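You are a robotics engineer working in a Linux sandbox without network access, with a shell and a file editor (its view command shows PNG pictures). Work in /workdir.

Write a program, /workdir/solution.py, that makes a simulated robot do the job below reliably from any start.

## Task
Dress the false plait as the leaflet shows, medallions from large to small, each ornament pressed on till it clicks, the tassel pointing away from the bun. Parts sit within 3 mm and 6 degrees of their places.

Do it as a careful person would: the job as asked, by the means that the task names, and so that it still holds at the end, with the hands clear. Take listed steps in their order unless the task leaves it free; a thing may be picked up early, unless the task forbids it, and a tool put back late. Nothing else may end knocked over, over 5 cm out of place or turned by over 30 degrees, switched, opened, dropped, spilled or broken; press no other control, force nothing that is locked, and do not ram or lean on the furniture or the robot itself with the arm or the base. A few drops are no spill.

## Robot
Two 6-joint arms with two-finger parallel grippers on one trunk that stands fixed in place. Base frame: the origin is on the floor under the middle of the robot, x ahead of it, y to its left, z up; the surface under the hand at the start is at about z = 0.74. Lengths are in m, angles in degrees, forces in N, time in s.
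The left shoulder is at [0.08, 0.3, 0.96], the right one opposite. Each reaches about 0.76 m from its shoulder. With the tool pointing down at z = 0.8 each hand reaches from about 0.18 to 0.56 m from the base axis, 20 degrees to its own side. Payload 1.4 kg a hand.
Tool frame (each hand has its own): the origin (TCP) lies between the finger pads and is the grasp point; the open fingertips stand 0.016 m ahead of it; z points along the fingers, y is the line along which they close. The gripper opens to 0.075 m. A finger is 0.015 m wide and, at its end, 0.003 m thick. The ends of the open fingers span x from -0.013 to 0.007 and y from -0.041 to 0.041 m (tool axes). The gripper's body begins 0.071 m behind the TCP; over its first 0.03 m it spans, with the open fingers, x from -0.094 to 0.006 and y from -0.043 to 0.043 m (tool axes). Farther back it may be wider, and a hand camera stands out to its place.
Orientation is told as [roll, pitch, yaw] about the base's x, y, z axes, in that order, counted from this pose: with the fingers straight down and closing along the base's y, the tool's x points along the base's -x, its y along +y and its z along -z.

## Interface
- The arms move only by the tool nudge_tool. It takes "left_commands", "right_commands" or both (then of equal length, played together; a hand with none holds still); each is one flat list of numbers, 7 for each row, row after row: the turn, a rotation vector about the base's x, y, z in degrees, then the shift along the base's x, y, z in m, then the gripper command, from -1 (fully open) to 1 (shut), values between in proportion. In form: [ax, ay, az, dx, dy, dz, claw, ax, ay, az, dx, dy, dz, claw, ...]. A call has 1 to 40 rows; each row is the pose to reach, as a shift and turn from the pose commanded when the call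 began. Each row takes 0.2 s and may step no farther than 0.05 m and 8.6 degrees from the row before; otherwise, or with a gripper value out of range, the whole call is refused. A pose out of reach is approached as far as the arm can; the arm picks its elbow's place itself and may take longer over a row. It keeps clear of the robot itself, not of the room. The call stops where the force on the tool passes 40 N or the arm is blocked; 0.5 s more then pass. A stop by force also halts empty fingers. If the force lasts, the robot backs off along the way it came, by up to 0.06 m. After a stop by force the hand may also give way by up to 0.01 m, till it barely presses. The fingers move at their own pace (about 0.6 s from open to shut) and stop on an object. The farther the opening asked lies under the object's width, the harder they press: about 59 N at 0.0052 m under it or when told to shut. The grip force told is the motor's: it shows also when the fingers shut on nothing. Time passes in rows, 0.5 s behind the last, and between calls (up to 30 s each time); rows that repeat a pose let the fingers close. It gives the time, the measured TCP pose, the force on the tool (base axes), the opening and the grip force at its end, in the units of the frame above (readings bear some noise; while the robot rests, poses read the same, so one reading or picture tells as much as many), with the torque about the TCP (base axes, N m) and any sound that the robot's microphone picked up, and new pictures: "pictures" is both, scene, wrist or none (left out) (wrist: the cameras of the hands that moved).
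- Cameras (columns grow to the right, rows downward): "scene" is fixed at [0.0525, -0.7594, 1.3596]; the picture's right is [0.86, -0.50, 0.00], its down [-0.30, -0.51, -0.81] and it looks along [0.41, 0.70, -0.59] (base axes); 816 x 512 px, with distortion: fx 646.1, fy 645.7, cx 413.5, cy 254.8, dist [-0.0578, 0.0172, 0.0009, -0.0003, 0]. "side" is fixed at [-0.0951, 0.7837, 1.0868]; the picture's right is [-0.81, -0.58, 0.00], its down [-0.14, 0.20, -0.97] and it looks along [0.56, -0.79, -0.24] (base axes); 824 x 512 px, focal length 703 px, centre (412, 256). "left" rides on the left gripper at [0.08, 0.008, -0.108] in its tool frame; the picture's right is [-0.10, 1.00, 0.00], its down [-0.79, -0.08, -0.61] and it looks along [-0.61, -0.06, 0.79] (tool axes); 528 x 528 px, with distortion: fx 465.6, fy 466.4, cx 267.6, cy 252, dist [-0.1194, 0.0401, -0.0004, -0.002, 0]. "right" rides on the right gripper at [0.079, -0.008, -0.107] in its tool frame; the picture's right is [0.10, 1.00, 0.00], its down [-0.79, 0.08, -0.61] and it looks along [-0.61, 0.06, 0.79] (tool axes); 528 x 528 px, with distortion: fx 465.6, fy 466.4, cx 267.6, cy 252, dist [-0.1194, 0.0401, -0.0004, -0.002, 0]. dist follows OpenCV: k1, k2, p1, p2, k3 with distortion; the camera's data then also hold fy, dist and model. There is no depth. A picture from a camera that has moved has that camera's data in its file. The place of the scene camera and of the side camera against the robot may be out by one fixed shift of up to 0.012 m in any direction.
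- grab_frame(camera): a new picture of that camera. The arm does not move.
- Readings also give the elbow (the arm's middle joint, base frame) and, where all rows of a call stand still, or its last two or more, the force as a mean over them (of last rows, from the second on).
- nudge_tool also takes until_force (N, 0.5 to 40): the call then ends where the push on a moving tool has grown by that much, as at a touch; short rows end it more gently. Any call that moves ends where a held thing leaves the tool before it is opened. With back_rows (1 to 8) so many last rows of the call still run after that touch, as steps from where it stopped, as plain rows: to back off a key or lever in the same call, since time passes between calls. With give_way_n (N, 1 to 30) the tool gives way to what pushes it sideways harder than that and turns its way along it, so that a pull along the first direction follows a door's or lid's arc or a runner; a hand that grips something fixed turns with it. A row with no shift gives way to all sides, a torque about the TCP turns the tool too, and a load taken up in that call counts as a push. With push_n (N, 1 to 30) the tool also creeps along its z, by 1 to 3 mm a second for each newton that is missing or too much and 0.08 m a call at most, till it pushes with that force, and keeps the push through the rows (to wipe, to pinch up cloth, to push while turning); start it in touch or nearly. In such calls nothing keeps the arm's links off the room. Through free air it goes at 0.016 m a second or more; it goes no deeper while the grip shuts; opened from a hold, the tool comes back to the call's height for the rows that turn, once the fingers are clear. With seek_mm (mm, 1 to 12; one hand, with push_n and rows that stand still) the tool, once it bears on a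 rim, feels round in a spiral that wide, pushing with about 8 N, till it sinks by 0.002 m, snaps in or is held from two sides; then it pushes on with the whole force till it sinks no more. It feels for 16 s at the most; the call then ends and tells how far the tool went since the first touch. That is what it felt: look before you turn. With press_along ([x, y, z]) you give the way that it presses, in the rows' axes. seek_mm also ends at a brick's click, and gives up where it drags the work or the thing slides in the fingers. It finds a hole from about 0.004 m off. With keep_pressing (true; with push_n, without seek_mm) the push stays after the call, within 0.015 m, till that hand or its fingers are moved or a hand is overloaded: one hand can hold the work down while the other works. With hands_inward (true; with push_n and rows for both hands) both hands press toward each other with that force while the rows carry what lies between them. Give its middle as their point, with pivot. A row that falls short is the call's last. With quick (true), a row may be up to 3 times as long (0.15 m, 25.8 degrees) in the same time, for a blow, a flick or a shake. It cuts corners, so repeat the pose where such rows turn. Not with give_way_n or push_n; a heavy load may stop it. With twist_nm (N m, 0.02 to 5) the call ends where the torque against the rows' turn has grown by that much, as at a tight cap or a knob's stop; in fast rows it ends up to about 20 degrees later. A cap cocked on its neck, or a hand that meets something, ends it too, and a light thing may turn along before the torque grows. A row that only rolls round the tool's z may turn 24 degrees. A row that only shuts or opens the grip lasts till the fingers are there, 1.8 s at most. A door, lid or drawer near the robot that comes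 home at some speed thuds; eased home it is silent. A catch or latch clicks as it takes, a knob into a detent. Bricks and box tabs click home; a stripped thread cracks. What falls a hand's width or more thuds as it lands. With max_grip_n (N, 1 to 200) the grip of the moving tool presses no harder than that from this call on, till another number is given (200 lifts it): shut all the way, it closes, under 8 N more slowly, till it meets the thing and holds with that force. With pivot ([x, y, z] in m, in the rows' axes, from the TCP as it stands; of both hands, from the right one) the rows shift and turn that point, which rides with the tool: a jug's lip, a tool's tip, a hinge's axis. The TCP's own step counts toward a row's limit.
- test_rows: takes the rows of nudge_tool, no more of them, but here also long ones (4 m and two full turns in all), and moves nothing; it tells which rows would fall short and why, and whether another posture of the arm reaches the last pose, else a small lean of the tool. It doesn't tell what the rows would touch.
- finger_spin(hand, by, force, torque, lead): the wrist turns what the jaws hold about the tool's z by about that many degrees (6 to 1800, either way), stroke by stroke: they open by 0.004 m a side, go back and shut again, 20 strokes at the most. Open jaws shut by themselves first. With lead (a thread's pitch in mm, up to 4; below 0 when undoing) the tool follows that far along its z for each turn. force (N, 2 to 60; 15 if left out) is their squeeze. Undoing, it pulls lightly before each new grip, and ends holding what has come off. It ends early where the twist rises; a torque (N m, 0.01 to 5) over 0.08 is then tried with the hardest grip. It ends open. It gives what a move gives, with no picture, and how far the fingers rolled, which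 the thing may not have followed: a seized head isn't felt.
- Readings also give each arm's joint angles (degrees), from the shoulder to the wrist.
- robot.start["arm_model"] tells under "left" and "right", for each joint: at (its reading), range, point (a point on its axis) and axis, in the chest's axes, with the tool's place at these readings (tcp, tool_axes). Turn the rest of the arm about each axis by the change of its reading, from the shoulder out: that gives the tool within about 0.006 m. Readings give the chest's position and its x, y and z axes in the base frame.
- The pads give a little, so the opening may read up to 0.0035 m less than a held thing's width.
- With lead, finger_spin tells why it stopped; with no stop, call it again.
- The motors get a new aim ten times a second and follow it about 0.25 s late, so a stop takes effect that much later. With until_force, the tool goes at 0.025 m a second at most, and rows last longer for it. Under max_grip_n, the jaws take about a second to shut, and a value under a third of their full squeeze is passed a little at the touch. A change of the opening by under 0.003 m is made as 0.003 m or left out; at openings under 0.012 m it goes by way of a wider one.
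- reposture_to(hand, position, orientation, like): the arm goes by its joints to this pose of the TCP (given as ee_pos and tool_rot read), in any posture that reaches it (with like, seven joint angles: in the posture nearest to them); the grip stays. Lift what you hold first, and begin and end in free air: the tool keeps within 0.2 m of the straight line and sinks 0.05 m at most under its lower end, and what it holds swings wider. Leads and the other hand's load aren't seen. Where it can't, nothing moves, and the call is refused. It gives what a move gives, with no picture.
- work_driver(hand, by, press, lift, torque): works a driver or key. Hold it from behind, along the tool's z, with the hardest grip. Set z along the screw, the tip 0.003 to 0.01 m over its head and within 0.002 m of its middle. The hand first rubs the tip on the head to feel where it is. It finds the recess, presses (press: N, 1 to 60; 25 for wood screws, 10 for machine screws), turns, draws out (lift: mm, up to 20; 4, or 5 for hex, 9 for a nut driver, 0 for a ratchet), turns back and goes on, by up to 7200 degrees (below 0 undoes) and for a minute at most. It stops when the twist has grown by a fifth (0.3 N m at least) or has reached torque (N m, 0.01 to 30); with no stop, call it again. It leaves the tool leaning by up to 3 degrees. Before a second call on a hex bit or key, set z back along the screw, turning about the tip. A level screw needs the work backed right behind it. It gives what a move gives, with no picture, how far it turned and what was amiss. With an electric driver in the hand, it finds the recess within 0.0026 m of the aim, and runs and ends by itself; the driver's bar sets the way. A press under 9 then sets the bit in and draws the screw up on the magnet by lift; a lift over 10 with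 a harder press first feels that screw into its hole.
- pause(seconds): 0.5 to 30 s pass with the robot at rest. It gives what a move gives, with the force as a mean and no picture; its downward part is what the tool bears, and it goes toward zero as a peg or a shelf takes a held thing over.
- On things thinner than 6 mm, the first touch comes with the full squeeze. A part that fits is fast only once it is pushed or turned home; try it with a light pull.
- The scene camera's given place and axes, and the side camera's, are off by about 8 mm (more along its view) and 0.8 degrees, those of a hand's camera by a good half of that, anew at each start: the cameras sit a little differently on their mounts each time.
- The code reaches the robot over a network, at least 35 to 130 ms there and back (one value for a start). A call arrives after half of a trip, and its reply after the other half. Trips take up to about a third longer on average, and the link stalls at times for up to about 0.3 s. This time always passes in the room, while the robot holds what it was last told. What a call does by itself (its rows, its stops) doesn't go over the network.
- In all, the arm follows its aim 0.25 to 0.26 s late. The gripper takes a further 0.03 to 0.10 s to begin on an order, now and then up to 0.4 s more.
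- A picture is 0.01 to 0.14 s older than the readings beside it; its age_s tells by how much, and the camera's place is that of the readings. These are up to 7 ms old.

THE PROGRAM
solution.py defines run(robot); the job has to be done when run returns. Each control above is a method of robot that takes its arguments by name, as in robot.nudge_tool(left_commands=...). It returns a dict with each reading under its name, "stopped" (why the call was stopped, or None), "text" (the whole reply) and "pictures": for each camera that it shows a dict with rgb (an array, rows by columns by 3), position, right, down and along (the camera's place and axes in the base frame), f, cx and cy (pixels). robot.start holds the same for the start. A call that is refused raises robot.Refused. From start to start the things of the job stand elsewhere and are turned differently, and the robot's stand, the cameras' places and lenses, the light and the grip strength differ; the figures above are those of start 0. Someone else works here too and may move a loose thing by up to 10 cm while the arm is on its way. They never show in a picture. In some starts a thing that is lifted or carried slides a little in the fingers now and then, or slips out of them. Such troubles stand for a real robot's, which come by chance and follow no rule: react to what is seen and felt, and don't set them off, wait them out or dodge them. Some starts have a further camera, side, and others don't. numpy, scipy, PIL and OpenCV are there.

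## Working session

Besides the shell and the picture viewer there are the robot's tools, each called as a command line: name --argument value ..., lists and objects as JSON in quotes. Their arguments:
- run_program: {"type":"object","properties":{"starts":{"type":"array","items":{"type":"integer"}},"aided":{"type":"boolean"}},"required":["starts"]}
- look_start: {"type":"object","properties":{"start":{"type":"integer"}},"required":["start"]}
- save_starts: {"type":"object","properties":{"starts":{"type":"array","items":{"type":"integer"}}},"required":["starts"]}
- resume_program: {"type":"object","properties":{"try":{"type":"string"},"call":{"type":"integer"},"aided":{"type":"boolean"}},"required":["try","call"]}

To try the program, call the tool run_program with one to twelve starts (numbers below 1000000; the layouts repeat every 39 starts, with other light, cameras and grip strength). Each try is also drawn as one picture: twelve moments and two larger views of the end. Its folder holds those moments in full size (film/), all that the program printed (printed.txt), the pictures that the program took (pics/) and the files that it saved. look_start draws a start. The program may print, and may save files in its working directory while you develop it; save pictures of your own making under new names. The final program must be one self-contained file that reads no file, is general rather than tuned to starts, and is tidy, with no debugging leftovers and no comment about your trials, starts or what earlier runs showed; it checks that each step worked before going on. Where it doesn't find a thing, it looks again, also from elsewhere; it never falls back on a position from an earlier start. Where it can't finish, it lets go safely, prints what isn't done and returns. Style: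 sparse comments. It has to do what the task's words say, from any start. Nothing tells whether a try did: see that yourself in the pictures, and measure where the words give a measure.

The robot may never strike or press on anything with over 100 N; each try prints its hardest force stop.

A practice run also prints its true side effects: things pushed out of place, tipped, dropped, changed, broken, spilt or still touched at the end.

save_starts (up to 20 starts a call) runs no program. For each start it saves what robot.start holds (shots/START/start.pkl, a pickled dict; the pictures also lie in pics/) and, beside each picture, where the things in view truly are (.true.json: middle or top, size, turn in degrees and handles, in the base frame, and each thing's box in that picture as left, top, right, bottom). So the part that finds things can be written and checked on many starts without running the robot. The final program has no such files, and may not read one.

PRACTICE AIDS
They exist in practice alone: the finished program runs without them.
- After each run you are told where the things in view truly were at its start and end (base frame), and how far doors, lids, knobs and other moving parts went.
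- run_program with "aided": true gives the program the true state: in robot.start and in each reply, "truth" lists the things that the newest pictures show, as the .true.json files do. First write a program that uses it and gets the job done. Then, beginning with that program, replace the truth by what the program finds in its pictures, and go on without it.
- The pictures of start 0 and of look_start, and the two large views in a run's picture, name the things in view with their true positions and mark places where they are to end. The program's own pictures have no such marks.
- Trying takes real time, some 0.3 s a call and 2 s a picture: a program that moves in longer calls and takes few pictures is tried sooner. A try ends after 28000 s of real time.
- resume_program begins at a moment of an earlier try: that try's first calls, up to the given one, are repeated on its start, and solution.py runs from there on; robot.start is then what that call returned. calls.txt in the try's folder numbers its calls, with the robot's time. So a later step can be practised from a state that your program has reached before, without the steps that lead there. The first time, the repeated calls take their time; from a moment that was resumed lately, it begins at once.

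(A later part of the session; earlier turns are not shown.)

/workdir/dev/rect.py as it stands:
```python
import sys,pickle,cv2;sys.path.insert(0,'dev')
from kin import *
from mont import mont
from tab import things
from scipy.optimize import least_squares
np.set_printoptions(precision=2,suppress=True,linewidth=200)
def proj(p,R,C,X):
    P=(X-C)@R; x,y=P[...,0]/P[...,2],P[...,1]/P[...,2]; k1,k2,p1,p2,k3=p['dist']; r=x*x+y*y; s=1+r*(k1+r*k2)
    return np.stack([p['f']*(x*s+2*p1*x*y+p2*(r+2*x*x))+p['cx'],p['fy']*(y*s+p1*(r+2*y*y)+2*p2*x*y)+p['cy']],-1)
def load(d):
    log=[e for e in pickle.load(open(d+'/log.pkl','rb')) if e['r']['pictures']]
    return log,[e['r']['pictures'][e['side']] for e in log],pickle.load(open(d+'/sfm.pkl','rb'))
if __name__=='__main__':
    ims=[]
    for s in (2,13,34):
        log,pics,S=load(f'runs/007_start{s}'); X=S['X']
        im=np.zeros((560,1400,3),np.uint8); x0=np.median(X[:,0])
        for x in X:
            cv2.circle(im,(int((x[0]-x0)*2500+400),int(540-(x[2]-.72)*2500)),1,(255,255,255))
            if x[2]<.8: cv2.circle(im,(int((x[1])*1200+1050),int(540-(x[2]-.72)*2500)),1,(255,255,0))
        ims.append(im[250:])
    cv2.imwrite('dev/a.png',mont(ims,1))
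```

```bash
cd /workdir && ls -la . dev dev/src runs && cat dev/src/00_head.py dev/src/10_kin.py
```

```text
.:
total 40
drwxr-xr-x  7 agent agent 4096 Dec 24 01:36 .
drwxr-xr-x 22 root  root  4096 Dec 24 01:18 ..
drwxr-xr-x  4 agent agent 4096 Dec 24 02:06 dev
drwxr-xr-x  2 agent agent 4096 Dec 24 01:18 pics
drwxr-xr-x 11 agent agent 4096 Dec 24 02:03 runs
drwxr-xr-x 42 agent agent 4096 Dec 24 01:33 shots
-rw-r--r--  1 agent agent 4101 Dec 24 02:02 solution.py
drwxr-xr-x  3 agent agent 4096 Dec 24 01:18 start0

dev:
total 12996
drwxr-xr-x 4 agent agent    4096 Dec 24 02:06 .
drwxr-xr-x 7 agent agent    4096 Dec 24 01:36 ..
-rw-r--r-- 1 agent agent 1617378 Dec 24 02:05 a.png
-rw-r--r-- 1 agent agent     721 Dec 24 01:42 an1.py
-rw-r--r-- 1 agent agent     473 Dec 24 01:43 an2.py
-rw-r--r-- 1 agent agent 2993674 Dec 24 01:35 b.png
-rw-r--r-- 1 agent agent    1182 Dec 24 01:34 base0.py
-rw-r--r-- 1 agent agent    1966 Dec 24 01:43 base1.py
-rw-r--r-- 1 agent agent    2049 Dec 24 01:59 cal.py
-rw-r--r-- 1 agent agent     277 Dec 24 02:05 cams.pkl
drwxr-xr-x 2 agent agent    4096 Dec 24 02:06 exp
-rw-r--r-- 1 agent agent    2919 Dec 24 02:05 fing.py
-rw-r--r-- 1 agent agent    1166 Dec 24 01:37 kin.py
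-rw-r--r-- 1 agent agent    1150 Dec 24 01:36 kin0.py
-rw-r--r-- 1 agent agent    2541 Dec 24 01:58 level.py
-rw-r--r-- 1 agent agent 4250003 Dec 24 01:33 m_scene.png
-rw-r--r-- 1 agent agent 4190038 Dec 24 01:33 m_side.png
-rw-r--r-- 1 agent agent     819 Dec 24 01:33 mont.py
-rw-r--r-- 1 agent agent    2252 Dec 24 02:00 padmodel.py
-rw-r--r-- 1 agent agent    1110 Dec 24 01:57 rect.py
-rw-r--r-- 1 agent agent    4258 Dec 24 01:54 sfm.py
drwxr-xr-x 2 agent agent    4096 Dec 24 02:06 src
-rw-r--r-- 1 agent agent  155503 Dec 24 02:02 t1.pkl
-rw-r--r-- 1 agent agent    2108 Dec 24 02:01 t1.py
-rw-r--r-- 1 agent agent    1501 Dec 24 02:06 t2.py
-rw-r--r-- 1 agent agent    1163 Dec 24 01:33 tab.py
-rw-r--r-- 1 agent agent    3615 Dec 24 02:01 vis0.py
-rw-r--r-- 1 agent agent     274 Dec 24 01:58 z1.py

dev/src:
total 36
drwxr-xr-x 2 agent agent  4096 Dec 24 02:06 .
drwxr-xr-x 4 agent agent  4096 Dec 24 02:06 ..
-rw-r--r-- 1 agent agent  3088 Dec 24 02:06 00_head.py
-rw-r--r-- 1 agent agent  2363 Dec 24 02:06 10_kin.py
-rw-r--r-- 1 agent agent 17055 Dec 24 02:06 20_vision.py

runs:
total 44
drwxr-xr-x 11 agent agent 4096 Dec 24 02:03 .
drwxr-xr-x  7 agent agent 4096 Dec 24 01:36 ..
drwxr-xr-x  3 agent agent 4096 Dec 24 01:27 002_start1
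drwxr-xr-x  4 agent agent 4096 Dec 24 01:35 004_start0
drwxr-xr-x  4 agent agent 4096 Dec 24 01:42 005_start0
drwxr-xr-x  4 agent agent 4096 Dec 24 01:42 005_start2
drwxr-xr-x  4 agent agent 4096 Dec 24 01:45 006_start2
drwxr-xr-x  4 agent agent 4096 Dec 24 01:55 007_start13
drwxr-xr-x  4 agent agent 4096 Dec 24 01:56 007_start2
drwxr-xr-x  4 agent agent 4096 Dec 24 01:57 007_start34
drwxr-xr-x  4 agent agent 4096 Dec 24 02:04 008_start0
"""Dress the false plait: find each ornament, carry it to its stud and press it home."""
from collections import namedtuple
from itertools import combinations, product

import cv2
import numpy as np
from scipy.ndimage import gaussian_filter1d, maximum_filter
from scipy.spatial.transform import Rotation

UP = np.array([0.0, 0.0, 1.0])

# The kit in the leaflet's order. Studs are in the plait's frame, whose x runs
# from the bun to the tassel. A face repeats `folds` times in a full turn.
Part = namedtuple("Part", "name radius pearls hues folds stud pad")
PARTS = [
    Part("head jewel", 0.0250, 38, (-25, 22), 8, (-0.142, 0.0), "red"),
    Part("moon", 0.0145, 22, (190, 270), 1, (-0.187, -0.026), "blue"),
    Part("sun", 0.0145, 22, (15, 50), 12, (-0.187, 0.026), "orange"),
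    Part("first medallion", 0.0230, 35, (60, 170), 8, (-0.075, 0.0), "green"),
    Part("second medallion", 0.0205, 31, (-25, 24), 8, (-0.021, 0.0), "red"),
    Part("third medallion", 0.0180, 27, (60, 170), 8, (0.028, 0.0), "green"),
    Part("fourth medallion", 0.0155, 23, (-25, 21), 8, (0.072, 0.0), "red"),
    Part("fifth medallion", 0.0130, 20, (38, 170), 12, (0.111, 0.0), "green"),
    Part("tassel", 0.0130, 20, (-25, 33), 1, (0.148, 0.0), "yellow"),
]
MOON, TASSEL = PARTS[1], PARTS[-1]
PAD_CHROMA = {"red": (1, -1, 0), "green": (-1, 1, 0), "blue": (-1, 0, 1),
              "orange": (1, 0, -1), "yellow": (0.5, 0.5, -1)}
PAD_RADIUS, PIN_RADIUS, PIN_HEIGHT = 0.0095, 0.0027, 0.0065
PEARL_RADIUS, PEARL_INSET = 0.0016, 0.0024
FACE_HEIGHT = 0.0095
FELT_HALF = np.array([0.216, 0.0585])
TABLE_Z, TRAY_Z, FELT_Z, PAD_Z = 0.740, 0.745, 0.752, 0.7708


def unit(v):
    return v / np.linalg.norm(v, axis=-1, keepdims=True)


def turn(vector):
    return cv2.Rodrigues(np.array(vector, float))[0]


def turn_vector(matrix):
    return Rotation.from_matrix(matrix).as_rotvec()


def circle(angles):
    return np.stack([np.cos(angles), np.sin(angles), np.zeros_like(angles)], -1)


def spokes(count):
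    return circle(np.arange(count) * 2 * np.pi / count)


def wrap(angle, period=2 * np.pi):
    return (angle + period / 2) % period - period / 2


class Pose:
    """A rigid placing; `a @ b` chains two and `a(points)` maps points."""

    def __init__(self, p=(0, 0, 0), R=np.eye(3)):
        self.p, self.R = np.array(p, float), np.array(R, float)

    def __call__(self, points):
        return np.asarray(points) @ self.R.T + self.p

    def __matmul__(self, other):
        return Pose(self(other.p), self.R @ other.R)

    def inverse(self):
        return Pose(-self.p @ self.R, self.R.T)

    def moved(self, shift=(0, 0, 0), spin=(0, 0, 0)):
        return Pose(self.p + shift, turn(spin) @ self.R)

    @property
    def yaw(self):
        return np.arctan2(self.R[1, 0] - self.R[0, 1], self.R[0, 0] + self.R[1, 1])

    @property
    def tilt(self):
        return np.arccos(np.clip(self.R[2, 2], -1, 1))


def level(p, yaw=0.0):
    return Pose(p, turn(UP * yaw))


def seat(part):
    """Where a part's face belongs, in the plait's frame."""
    return Pose([*part.stud, FACE_HEIGHT])


# ---------------------------------------------------------------- kinematics

JOINT_POINTS = np.array([[0.06, 0, 0.9191], [0.08, 0, 0.96], [0.08, 0, 1.224],
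                         [0.325, 0, 1.284], [0.3645, 0, 1.21], [0.325, 0, 1.1747]])
JOINT_AXES = np.array([[0, 0, 1.0], [0, 1, 0], [0, 1, 0], [0, 1, 0], [1, 0, 0], [0, 0, 1]])
TOOL_DOWN = np.diag([-1.0, 1.0, -1.0])
TOOL_AT_ZERO = Pose([0.281, 0, 1.0437], TOOL_DOWN)
SHOULDER_Y = {"left": 0.3, "right": -0.3}
FULL_GAP = 0.075
FINGERTIP = np.array([0.0068, 0.00166, 0.0148])
PINCH = np.array([0.0005, 0.0, 0.0115])
FINGER_HULLS = [
    np.array([[0.0068, 0.0004, 0.0148], [0.0068, 0.003, 0.0148], [-0.002, 0, 0.016],
              [-0.012, 0, 0.006], [0.0045, 0, -0.001], [0.0045, 0.0065, -0.004],
              [-0.018, 0, -0.004], [-0.018, 0.006, -0.004]]),
    np.array([[0.0045, 0, -0.001], [0.0045, 0.0065, -0.004], [-0.018, 0, -0.004],
              [0, 0.003, -0.062], [0, 0.029, -0.062], [0, 0.027, -0.047],
              [-0.065, 0.003, -0.064], [-0.065, 0.029, -0.07]]),
]


def forward(side, q):
    """The tool's pose, and each joint's point and axis."""
    chain, points, axes = Pose([0, SHOULDER_Y[side], 0]), [], []
    for point, axis, angle in zip(JOINT_POINTS, JOINT_AXES, q):
        points.append(chain(point))
        axes.append(chain.R @ axis)
        R = turn(axis * angle)
        chain = chain @ Pose(point - R @ point, R)
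    return chain @ TOOL_AT_ZERO, np.array(points), np.array(axes)


def jacobian(at, points, axes):
    return np.vstack([np.cross(axes, at - points).T, axes.T])


def inverse(side, goal, q):
    """Joint angles near q that put the tool at goal, or None."""
    q = np.array(q, float)
    for _ in range(25):
        tool, points, axes = forward(side, q)
        miss = np.r_[goal.p - tool.p, turn_vector(goal.R @ tool.R.T)]
        if np.abs(miss).max() < 1e-5:
            return q
        J = jacobian(tool.p, points, axes)
        step = np.linalg.solve(J.T @ J + 1e-5 * np.eye(6), J.T @ miss)
        q += step * min(1, 0.4 / np.abs(step).max())
    return None


def hand_axes(yaw, lean):
    """Tool axes with the fingers leaning outward by `lean` toward `yaw`."""
    return turn(UP * yaw) @ turn([0, -lean, 0]) @ TOOL_DOWN


def finger_hulls(gap):
    return [(hull + [0, gap / 2, 0]) * [1, sign, 1] for hull in FINGER_HULLS for sign in (-1, 1)]
```

```bash
cd /workdir && cat dev/src/20_vision.py && cat dev/base1.py && cat dev/t2.py && cat dev/mont.py dev/tab.py
```

```text
# -------------------------------------------------------------------- vision

Edges = namedtuple("Edges", "points pixels normals")
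Sighting = namedtuple("Sighting", "pose covariance support")


class View:
    """A picture with its camera's pose; hidden pixels are NaN."""

    def __init__(self, picture, camera):
        self.rgb = picture["rgb"].astype(np.float32)
        self.camera = camera
        self.focal = np.array([picture["f"], picture.get("fy", picture["f"])])
        self.centre = np.array([picture["cx"], picture["cy"]])
        self.dist = np.array(picture.get("dist", np.zeros(5)), float)

    def project(self, points):
        local = (points - self.camera.p) @ self.camera.R
        depth = np.maximum(local[..., 2], 1e-3)
        x, y = local[..., 0] / depth, local[..., 1] / depth
        k1, k2, p1, p2, k3 = self.dist
        r = np.minimum(x * x + y * y, 2)
        a, b = np.clip(x, -2, 2), np.clip(y, -2, 2)
        return np.stack([x * k + 2 * p1 * a * b + p2 * (r + 2 * a * a),
                         y * k + p1 * (r + 2 * b * b) + 2 * p2 * a * b], -1) * self.focal + self.centre

    def rays(self, pixels):
        raw = ((np.array(pixels, float) - self.centre) / self.focal).reshape(-1, 1, 2)
        flat = cv2.undistortPoints(raw, np.eye(3), self.dist)[:, 0]
        return np.c_[flat, np.ones(len(flat))] @ self.camera.R.T

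    def on_plane(self, pixels, z):
        rays = self.rays(pixels)
        return self.camera.p + rays * (z - self.camera.p[2]) / np.minimum(rays[:, 2:], -1e-3)

    def scale(self, point):
        """Pixels per metre at a point."""
        return self.focal[0] / max((point - self.camera.p) @ self.camera.R[:, 2], 0.03)

    def at(self, pixels):
        pixels = np.clip(pixels, -9, 9999).astype(np.float32)
        grid = pixels.reshape(len(pixels), -1, 2)
        colours = cv2.remap(self.rgb, grid, None, cv2.INTER_LINEAR, borderValue=(np.nan,) * 3)
        return colours.reshape(pixels.shape[:-1] + (3,))

    def sample(self, points):
        return self.at(self.project(points))

    def hide(self, points):
        mask = np.zeros(self.rgb.shape[:2], np.uint8)
        outline = cv2.convexHull(np.clip(self.project(points), -3e3, 3e3).round().astype(np.int32))
        cv2.fillConvexPoly(mask, outline, 1)
        self.rgb[mask > 0] = np.nan


def hue_and_saturation(rgb):
    hsv = cv2.cvtColor(np.nan_to_num(rgb).astype(np.float32).reshape(1, -1, 3), cv2.COLOR_RGB2HSV)
    hsv = hsv.reshape(rgb.shape)
    return (hsv[..., 0] + 60) % 360 - 60, hsv[..., 1]


def find_fingertips(view):
    """The shift of a hand camera on its mount, from the open fingers' outline, or None."""
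    bright = view.rgb.max(-1)
    smooth = np.log(cv2.GaussianBlur(bright, (0, 0), 1.0) + 10)
    nominal = (FINGERTIP + [0, FULL_GAP / 2, 0]) * np.array([[1, -1, 1], [1, 1, 1]])
    tips = []
    for tip, hull in zip(view.project(nominal), finger_hulls(FULL_GAP)):
        corners = view.project(hull) - tip
        x, y = (tip - 60).round().astype(int)
        score, count = 0, 0
        for a, b, steps in ((5, 1, 8), (1, 0, 3), (0, 3, 8)):
            side = corners[b] - corners[a]
            out = unit(side[::-1] * [1, -1])
            out *= 3 * np.sign(out @ (corners[a] - corners.mean(0)))
            for spot in corners[a] + side * (np.arange(steps)[:, None] + 0.5) / steps:
                outside, inside = (smooth[y + v:y + v + 120, x + u:x + u + 120] for u, v in
                                   np.round([spot + out, spot - out]).astype(int))
                score, count = score + np.tanh(2 * (outside - inside)), count + 1
        if score.max() < 0.55 * count:
            return None
        v, u = np.unravel_index(score.argmax(), score.shape)
        x, y = x + u - 10, y + v - 7
        patch = cv2.resize(bright[y:y + 20, x:x + 20], None, fx=5, fy=5, interpolation=cv2.INTER_CUBIC)
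        dark = patch < (np.median(patch[55:90, 35:65]) + np.median(patch[:25])) / 2
        labels = cv2.connectedComponents(dark.astype(np.uint8))[1]
        rows, columns = np.nonzero(labels == labels[75, 50])
        top = rows.min()
        tips.append([x + (columns[rows < top + 25].mean() + 0.5) / 5 - 0.5, y + top / 5 - 0.5])
    rays = view.rays(tips)
    span = nominal[1] - nominal[0]
    depths = np.linalg.lstsq(rays.T * [-1, 1], span, rcond=None)[0]
    seen = view.camera.p + rays * depths[:, None]
    shift = (nominal - seen).mean(0)
    if np.linalg.norm(seen[1] - seen[0] - span) > 0.002 or np.linalg.norm(shift) > 0.025:
        return None
    return shift


def trace(view, pose, points, outward, reach, chroma=None):
    """Search across an outline for a fall in `chroma`, or without it for a row of pearls."""
    along = np.cross(UP, outward) * 1e-4
    pixels = view.project(pose(points))
    tangents = unit(view.project(pose(points + along)) - pixels + 1e-12)
    normals = tangents[:, ::-1] * [1, -1]
    facing = ((view.project(pose(points + outward * 1e-4)) - pixels) * normals).sum(1)
    normals[facing < 0] *= -1
    half = 0 if chroma else int(round(2 * PEARL_RADIUS * view.scale(pose(points.mean(0)))))
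    size = int(2 * reach) + 4
    steps = np.arange(-size - half, size + half + 1) / 2
    width = 1.5 if chroma else 0.4 * half
    grid = (pixels[:, None, None] + normals[:, None, None] * steps[:, None]
            + tangents[:, None, None] * np.linspace(-width, width, 5)[:, None, None])
    colours = view.at(grid)
    profile = (colours @ np.array(chroma) if chroma else colours.min(-1)).mean(1)
    fall = -gaussian_filter1d(profile, 1.2, order=1, axis=1, mode="nearest", truncate=2.5)
    if not chroma:
        fall = np.sqrt(np.maximum(-fall[:, :-2 * half], 0) * np.maximum(fall[:, 2 * half:], 0))
        steps = steps[half:-half]
    known, fall = np.isfinite(fall), np.nan_to_num(fall)
    best, peak = fall.argmax(1), fall.max(1)
    near = np.abs(steps - steps[best][:, None]) <= 1.5
    weight = np.maximum(fall - 0.5 * peak[:, None], 0) * near
    offset = (weight * steps).sum(1) / (weight.sum(1) + 1e-9)
    good = (peak > 2) & (np.abs(offset) < reach) & known[:, size] & (known | ~near).all(1)
    return Edges(points[good], (pixels + normals * offset[:, None])[good], normals[good])


def fit(view, pose, prior, spread, edges, tolerance):
    """Robustly move `pose` so that its outline meets the edges."""
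    points, pixels, normals = (np.concatenate(field) for field in zip(*edges))
    if len(points) < 8:
        return None

    def misses(trial):
        return ((view.project(trial(points)) - pixels) * normals).sum(1)

    stiffness = np.diag(1 / np.square(spread))
    for _ in range(6):
        miss = misses(pose)
        J = np.array([misses(pose.moved(d[:3], d[3:])) - miss for d in np.eye(6) * 1e-6]).T * 1e6
        weight = 3 / (1 + (miss / tolerance) ** 2) ** 2
        drift = np.r_[pose.p - prior.p, turn_vector(pose.R @ prior.R.T)]
        covariance = np.linalg.inv(J.T * weight @ J + stiffness)
        step = -covariance @ (J.T @ (weight * miss) + stiffness @ drift)
        pose = pose.moved(step[:3], step[3:])
    return Sighting(pose, covariance, int((np.abs(misses(pose)) < 1).sum()))


def ring_candidates(view, plane, reach, radii):
    """Bright rings round a coloured face near a plane: (score, centre, radius), best first."""
    cell = 0.0007
    steps = np.arange(-reach - radii[-1] - 0.004, reach + radii[-1] + 0.004, cell)
    grid = plane(np.stack(np.broadcast_arrays(steps[:, None], steps, 0.0), -1))
    colours = cv2.GaussianBlur(view.sample(grid), (3, 3), 0.9)
    white = np.log(colours.min(-1) + 25)
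    vivid = np.log(colours.max(-1) + 25) - white

    def shifted(image, by):
        matrix = np.float32([[1, 0, -by[1] / cell], [0, 1, -by[0] / cell]])
        return cv2.warpAffine(image, matrix, image.shape[::-1], flags=cv2.INTER_NEAREST)

    scores = np.zeros((len(radii),) + white.shape, np.float32)
    for way in spokes(24):
        inner = np.minimum(white - shifted(white, -0.0028 * way), shifted(vivid, -0.0028 * way) - vivid)
        outer = 2 * (white - shifted(white, 0.0022 * way)) + 0.15
        evidence = np.clip(np.nan_to_num(np.minimum(inner, outer)), 0, 0.3) / (0.3 * 24)
        for score, radius in zip(scores, radii):
            score += shifted(evidence, radius * way)
    best = scores.max(0)
    peaks = np.argwhere((best == maximum_filter(best, 9)) & (best > 0.25))
    found = [(best[i, j], grid[i, j], radii[scores[:, i, j].argmax()]) for i, j in peaks]
    return sorted(found, key=lambda entry: -entry[0])


def harmonics(values):
    """Spectrum round a ring of samples, some of them hidden."""
    known = np.isfinite(values)
    if known.mean() < 0.3:
        return np.zeros(len(values), complex)
    centred = np.where(known, values - values[known].mean(), 0)
    return np.fft.fft(centred.reshape(len(values), -1).mean(1)).conj() / known.mean() / len(values)


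def face_yaw(view, pose, part):
    """How far the part is turned from `pose` about its own axis."""
    ring = part.radius - PEARL_INSET
    ways = spokes(180)[:, None]
    if part is MOON:
        face = view.sample(pose(ways * np.linspace(0.1, 0.7, 12)[:, None] * ring - 0.0006 * UP))
        return np.angle(-harmonics(face.min(-1))[1])
    face = view.sample(pose(ways * np.linspace(0.45, 0.72, 8)[:, None] * ring - 0.0004 * UP))
    gold = face[..., 0] if part.hues[1] > 100 else face[..., 1]
    folds = 12 if part is TASSEL else part.folds
    yaw = np.angle(harmonics(gold / face.sum(-1).clip(1))[folds]) / folds
    if part is TASSEL:
        around = view.sample(pose(ways * np.linspace(0.020, 0.034, 8)[:, None] - 0.001 * UP))
        hue, saturation = hue_and_saturation(around)
        cones = ((hue > 32) & (hue < 62) & (saturation > 0.55)).mean(1)
        beyond = view.sample(pose(ways * np.linspace(0.042, 0.050, 4)[:, None])).max(-1)
        tufts = (beyond < 0.5 * np.nanmedian(face.max(-1))).mean(1)
        rough = np.radians(2.0 * gaussian_filter1d(cones * (1 + tufts), 9, mode="wrap").argmax())
        yaw = rough + wrap(yaw - rough, 2 * np.pi / folds)
    return yaw


def confirm_part(view, guess, part):
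    """Fit the ring of pearls; their number and the enamel's colour must be the part's."""
    ring, ways, pose = part.radius - PEARL_INSET, spokes(48), guess
    for reach, tolerance in ((0.002, 3.0), (0.0015, 2.0), (0.001, 1.5), (0.0008, 1.2)):
        edges = trace(view, pose, ways * ring, ways, reach * view.scale(pose.p))
        sighting = fit(view, pose, guess, [0.02] * 3 + [0.1, 0.1, 0.001], [edges], tolerance)
        if sighting is None:
            return None
        pose = sighting.pose
    ways = spokes(192)[:, None]
    beads = np.abs(harmonics(view.sample(pose(ways * (ring + np.c_[[-6e-4, 0, 6e-4]]))).min(-1)))
    face = view.sample(pose(ways * np.linspace(0.5 * ring, ring - 0.0028, 6)[:, None])).reshape(-1, 3)
    face = face[np.isfinite(face[:, 0])]
    if sighting.support < 20 or 16 + beads[16:48].argmax() != part.pearls or len(face) < 300:
        return None
    hue, saturation = hue_and_saturation(face[np.ptp(face, axis=1) >= np.median(np.ptp(face, axis=1))].mean(0))
    if saturation < 0.25 or not part.hues[0] < hue < part.hues[1]:
        return None
    return sighting._replace(pose=pose @ level([0, 0, 0], face_yaw(view, pose, part)))


def find_parts(view, plane, reach, parts):
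    """The parts whose faces lie near `plane`, within `reach` of its origin."""
    rings = [part.radius - PEARL_INSET for part in parts]
    radii = np.arange(0.88 * min(rings), 1.13 * max(rings), 0.0006)
    found = {}
    for _, centre, radius in ring_candidates(view, plane, reach, radii)[:6 + 3 * len(parts)]:
        for part, ring in zip(parts, rings):
            if part not in found and abs(radius / ring - 1) < 0.14:
                guess = Pose(view.camera.p + (centre - view.camera.p) * ring / radius, plane.R)
                sighting = confirm_part(view, guess, part)
                if sighting:
                    found[part] = sighting
    return found


def hair_half_width(x):
    return np.interp(x, [-0.216, -0.205, -0.18, -0.14, -0.118, -0.108, 0.15, 0.159],
                     [0, 0.038, 0.055, 0.055, 0.042, 0.028, 0.015, 0], left=-1, right=-1)


def plait_edges(view, pose, dressed, reach):
    """Bare pads and their pins, the pearls of mounted parts, and the felt's border."""
    eye = pose.inverse()(view.camera.p)
    edges = []
    for part in PARTS:
        stud = np.array([*part.stud, 0])
        if part in dressed:
            ring = seat(part)(spokes(24) * (part.radius - PEARL_INSET))
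            edges.append(trace(view, pose, ring, spokes(24), reach))
            continue
        away = np.arctan2(*(stud - eye)[1::-1])
        rim = circle(away + np.radians(np.r_[-85:-24:10, 25:86:10]))
        pin = circle(away + np.radians(np.r_[110:251:28]))
        points = stud + np.vstack([rim * PAD_RADIUS, pin * PIN_RADIUS])
        edges.append(trace(view, pose, points, np.vstack([rim, -pin]), reach, PAD_CHROMA[part.pad]))
    border = [(x, y * FELT_HALF[1], 0, y) for x in np.arange(-0.21, 0.211, 0.007) for y in (-1, 1)]
    border += [(x * FELT_HALF[0], y, x, 0) for y in np.arange(-0.049, 0.05, 0.007) for x in (-1, 1)]
    points = np.array([(x, y, FELT_Z - PAD_Z) for x, y, _, _ in border])
    outward = np.array([(x, y, 0.0) for _, _, x, y in border])
    sight = points + (eye - points) / (eye - points)[:, 2:] * np.linspace(0, 0.02, 5)[:, None, None]
    clear = (np.abs(sight[..., 1]) > hair_half_width(sight[..., 0]) + 0.004).all(0)
    return edges, trace(view, pose, points[clear], outward[clear], 1.5 * reach, (-0.3, 0, 1))


def plait_likeness(view, pose, dressed):
    """How much the picture looks like the plait at `pose`: dark hair, pale felt, coloured studs."""
    x = np.arange(-0.2, 0.135, 0.008)
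    hair = np.array([(a, side * 0.7 * hair_half_width(a), -0.005) for a in x for side in (-1, 1)])
    felt = np.array([(a, side * 0.047, FELT_Z - PAD_Z) for a in x[12:] + 0.02 for side in (-1, 1)])
    score = np.nansum(np.clip((105 - view.sample(pose(hair)).max(-1)) / 25, -1, 1))
    score += np.nansum(np.clip((view.sample(pose(felt)).min(-1) - 75) / 25, -1, 1))
    for part in PARTS:
        spots = spokes(10) * 0.0065 + [*part.stud, FACE_HEIGHT * (part in dressed)]
        chroma = view.sample(pose(spots)) @ PAD_CHROMA[part.pad]
        score += np.nansum(np.clip(chroma / 20 - 1, -1, 1))
    return score


def plait_guesses(view, expected, dressed):
    """Poses that put studs of the right colour on the coloured spots in the picture."""
    hue, saturation = hue_and_saturation(cv2.GaussianBlur(view.rgb, (3, 3), 1))
    vivid = (saturation > 0.4) & (np.ptp(view.rgb, axis=-1) > 35)
    matches = []
    for colour, low, high in (("red", -25, 10), ("green", 95, 170), ("blue", 205, 255)):
        mask = (vivid & (hue > low) & (hue < high)).astype(np.uint8)
        mask = cv2.morphologyEx(mask, cv2.MORPH_CLOSE, np.ones((5, 5)))
        _, _, stats, centres = cv2.connectedComponentsWithStats(mask)
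        for index in 1 + np.argsort(-stats[1:, 4])[:7]:
            for part in PARTS:
                spot = view.on_plane(centres[index], PAD_Z + FACE_HEIGHT * (part in dressed))[0]
                if (part.pad == colour and stats[index, 4] > 120
                        and np.linalg.norm(spot - view.camera.p) < 0.5):
                    matches.append((np.array([*part.stud, FACE_HEIGHT * (part in dressed)]), spot))
    guesses = []
    if expected is not None:
        guesses += [expected] + [expected.moved(spot - expected(stud)) for stud, spot in matches]
    for (stud, spot), (other_stud, other_spot) in combinations(matches, 2):
        model, seen = complex(*(other_stud - stud)[:2]), complex(*(other_spot - spot)[:2])
        if abs(seen) > 0.02 and 0.85 < abs(model / seen) < 1.15:
            guess = level([0, 0, 0], np.angle(seen / model))
            spot = view.camera.p + (spot - view.camera.p) * abs(model / seen)
            guesses.append(guess.moved(spot - guess(stud)))
    return guesses


def find_plait(view, expected, dressed):
    guesses = plait_guesses(view, expected, dressed)
    ranked = sorted(guesses, key=lambda guess: -plait_likeness(view, guess, dressed))
    best = None
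    for guess in guesses[:expected is not None] + ranked[:4]:
        pose = guess
        for reach, tolerance in ((9, 7.0), (6, 4.0), (4, 2.0), (2.5, 1.2), (2, 1.0)):
            studs, border = plait_edges(view, pose, dressed, reach)
            sighting = fit(view, pose, guess, [0.01] * 3 + [0.03] * 3, studs + [border], tolerance)
            if sighting is None:
                break
            pose = sighting.pose
        else:
            convincing = (sum(len(edges.points) for edges in studs) >= 20 and len(border.points) >= 10
                          and sighting.support >= 45 and plait_likeness(view, pose, dressed) > 20)
            if convincing and pose.tilt < 0.2 and (best is None or sighting.support > best.support):
                best = sighting
    return best


import cv2, pickle, time
def rpy(r): return Rot.from_euler('xyz',r,degrees=True).as_matrix()@R0
def tool(yaw,lean): return rpy([0,-lean,yaw])
DB=np.radians([.55,1.3,1.15,1.15,.9,.85])
class Arm:
    def __init__(s,robot,side,log):
        s.robot,s.side,s.log=robot,side,log
        s.r=robot.start
        s.cp=s.pos.copy(); s.cR=s.R.copy(); s.claw=-1.
        s.qt=s.q
    @property
    def pos(s): return np.array(s.r[s.side+'_ee_pos'],float)
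    @property
    def R(s): return rpy(s.r[s.side+'_tool_rot'])
    @property
    def q(s): return ik(s.side,s.pos,s.R,qread(s.side,s.r))
    def send(s,qs,tag='',**kw):
        for i in range(0,len(qs),40):
            rows=[]
            for q in qs[i:i+40]:
                p,R=fk(s.side,q)
                rows+=[*Rot.from_matrix(R@s.cR.T).as_rotvec(degrees=True),*(p-s.cp),s.claw]
            k=dict(kw)
            if i+40<len(qs): k.pop('pictures',None)
            s.r=s.robot.nudge_tool(**{s.side+'_commands':[float(x) for x in rows]},**k)
            s.cp,s.cR=p,R; s.qc=q
        s.log.append(dict(side=s.side,cp=p.copy(),cR=R.copy(),r=s.r,qt=s.qt.copy(),q=s.q,qc=q.copy(),tag=tag))
        return s.r
    def move(s,p,R,step=.03,mode='ff',**kw):
        q0=s.q; p0,Rs=s.pos,s.R; p=np.array(p,float)
        rv=Rot.from_matrix(R@Rs.T).as_rotvec()
        n=int(max(2,np.ceil(np.linalg.norm(p-p0)/step),np.ceil(np.linalg.norm(rv)/.08)))
        qs=[q0]
        for k in range(1,n+1): qs.append(ik(s.side,p0+(p-p0)*k/n,rotv(rv*k/n)@Rs,qs[-1]))
        s.qt=qs[-1]
        if mode=='ff':
            out=[q0]+[b+DB*np.clip((b-a)*n/np.radians(.1),-1,1) for a,b in zip(qs,qs[1:])]
            out+=[out[-1]]*2+[s.qt]
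        elif mode=='plain': out=qs[1:]+[s.qt]
        else:
            rep,a0,a1,m=mode
            out=qs[1:]
            sg=np.array([1,1,-1,1,1,1.])
            for k,a in enumerate(np.linspace(a0,a1,m)): out+=[s.qt+DB*sg*a*(-1)**k]*rep
            out+=[s.qt]
        return s.send(out,**kw)
import sys,pickle,time,glob;sys.path.insert(0,'dev')
from rect import load,things
from cal import SC
for f in sorted(glob.glob('dev/src/[012]*.py')): exec(compile(open(f).read(),f,'exec'))
np.set_printoptions(precision=2,suppress=True,linewidth=200)
for s in (2,34,13):
    log,pics,S=load(f'runs/007_start{s}'); E=[];miss=[];t=time.time()
    pl=[x for x in things(s) if x['name']=='false plait'][0]; exp=level([*pl['centre'][:2],PAD_Z],np.radians(pl['yaw']))
    for side in ('left','right'):
        I=[i for i,e in enumerate(log) if e['side']==side]
        tool=lambda i:forward(side,log[i]['q'])[0]
        mount=tool(I[0]).inverse()@Pose(S['Cr'][I[0]],S['Rr'][I[0]])
        sh=[find_fingertips(View(pics[i],mount)) for i in I]; g=np.array([x for x in sh if x is not None]); m=np.median(g,0)
        print(s,side,len(g),m*1e3,np.percentile(np.linalg.norm(g-m,axis=1),[50,75,90,100])*1e3)
        mount.p+=m
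        for i in I:
            if S['good'][i]<100: continue
            v=View(pics[i],tool(i)@mount)
            for h in finger_hulls(.075): v.hide(tool(i)(h))
            r=find_plait(v,exp if len(sys.argv)>1 else None,[])
            if r is None: miss.append(i);continue
            a=r.pose.inverse()@tool(i); b=Pose(S['Cp'][i]*SC[s],S['Rp'][i])@mount.inverse()
            E.append(np.r_[(a.p-b.p)*1e3,np.degrees(turn_vector(a.R@b.R.T)),r.support])
    E=np.array(E);print(' miss',miss,len(E),'med',np.median(E,0),'sd',E.std(0),'max',abs(E-np.median(E,0)).max(0),time.time()-t)
import pickle,cv2,numpy as np,sys
def mont(ims,cols,w=None):
    h=max(i.shape[0] for i in ims); W=max(i.shape[1] for i in ims)
    rows=(len(ims)+cols-1)//cols
    M=np.zeros((rows*h,cols*W,3),np.uint8)
    for k,i in enumerate(ims):
        M[k//cols*h:k//cols*h+i.shape[0],k%cols*W:k%cols*W+i.shape[1]]=i
    return M
if __name__=='__main__':
    for cam in ('scene','side'):
        ims=[]
        for s in range(12):
            d=pickle.load(open(f'shots/{s}/start.pkl','rb'))
            im=d['pictures'][cam]['rgb'][:,:,::-1].copy() if cam in d['pictures'] else np.zeros((512,816,3),np.uint8)
            im=cv2.resize(im,None,fx=.75,fy=.75,interpolation=cv2.INTER_AREA)
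            cv2.putText(im,str(s),(5,25),0,.8,(0,255,255),2)
            ims.append(im)
        cv2.imwrite(f'dev/m_{cam}.png',mont(ims,3))
import json,pickle,numpy as np,glob
def things(s):
    out={}
    for f in glob.glob(f'shots/{s}/pics/*.true.json'):
        for x in json.load(open(f))['things']:
            out[(x['name'],tuple(x['centre']) if 'centre' in x else 0)]=x
    return list(out.values())
if __name__=='__main__':
  for s in range(40):
    t=things(s)
    d=pickle.load(open(f'shots/{s}/start.pkl','rb'))
    g=lambda n:[(x['centre'][:2],x['yaw']) for x in t if n in x['name']]
    print(s,'plait',g('false plait'),'leaf',g('leaflet'),'trays',sorted(g('jewellery tray'),key=lambda a:-a[0][1]),'tassel',g('tassel'), len(d['pictures']))
  print()
  for s in range(40):
    t=things(s)
    d=pickle.load(open(f'shots/{s}/start.pkl','rb'))
    print(s,' '.join(f"{x['name'].split()[0][:3]}{int(round(x['size'][0]*1000))}:{x['centre'][0]:.2f},{x['centre'][1]:.2f}" for x in sorted(t,key=lambda x:(-x['size'][0],x['name'])) if any(k in x['name'] for k in ('medallion','ornament','head','tassel'))), np.round(d['left_ee_pos'],2), np.round(d['right_ee_pos'],2))
  names=set()
  for s in range(40):
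    for x in things(s): names.add((x['name'],tuple(x.get('size',()))))
  print(sorted(names))
```

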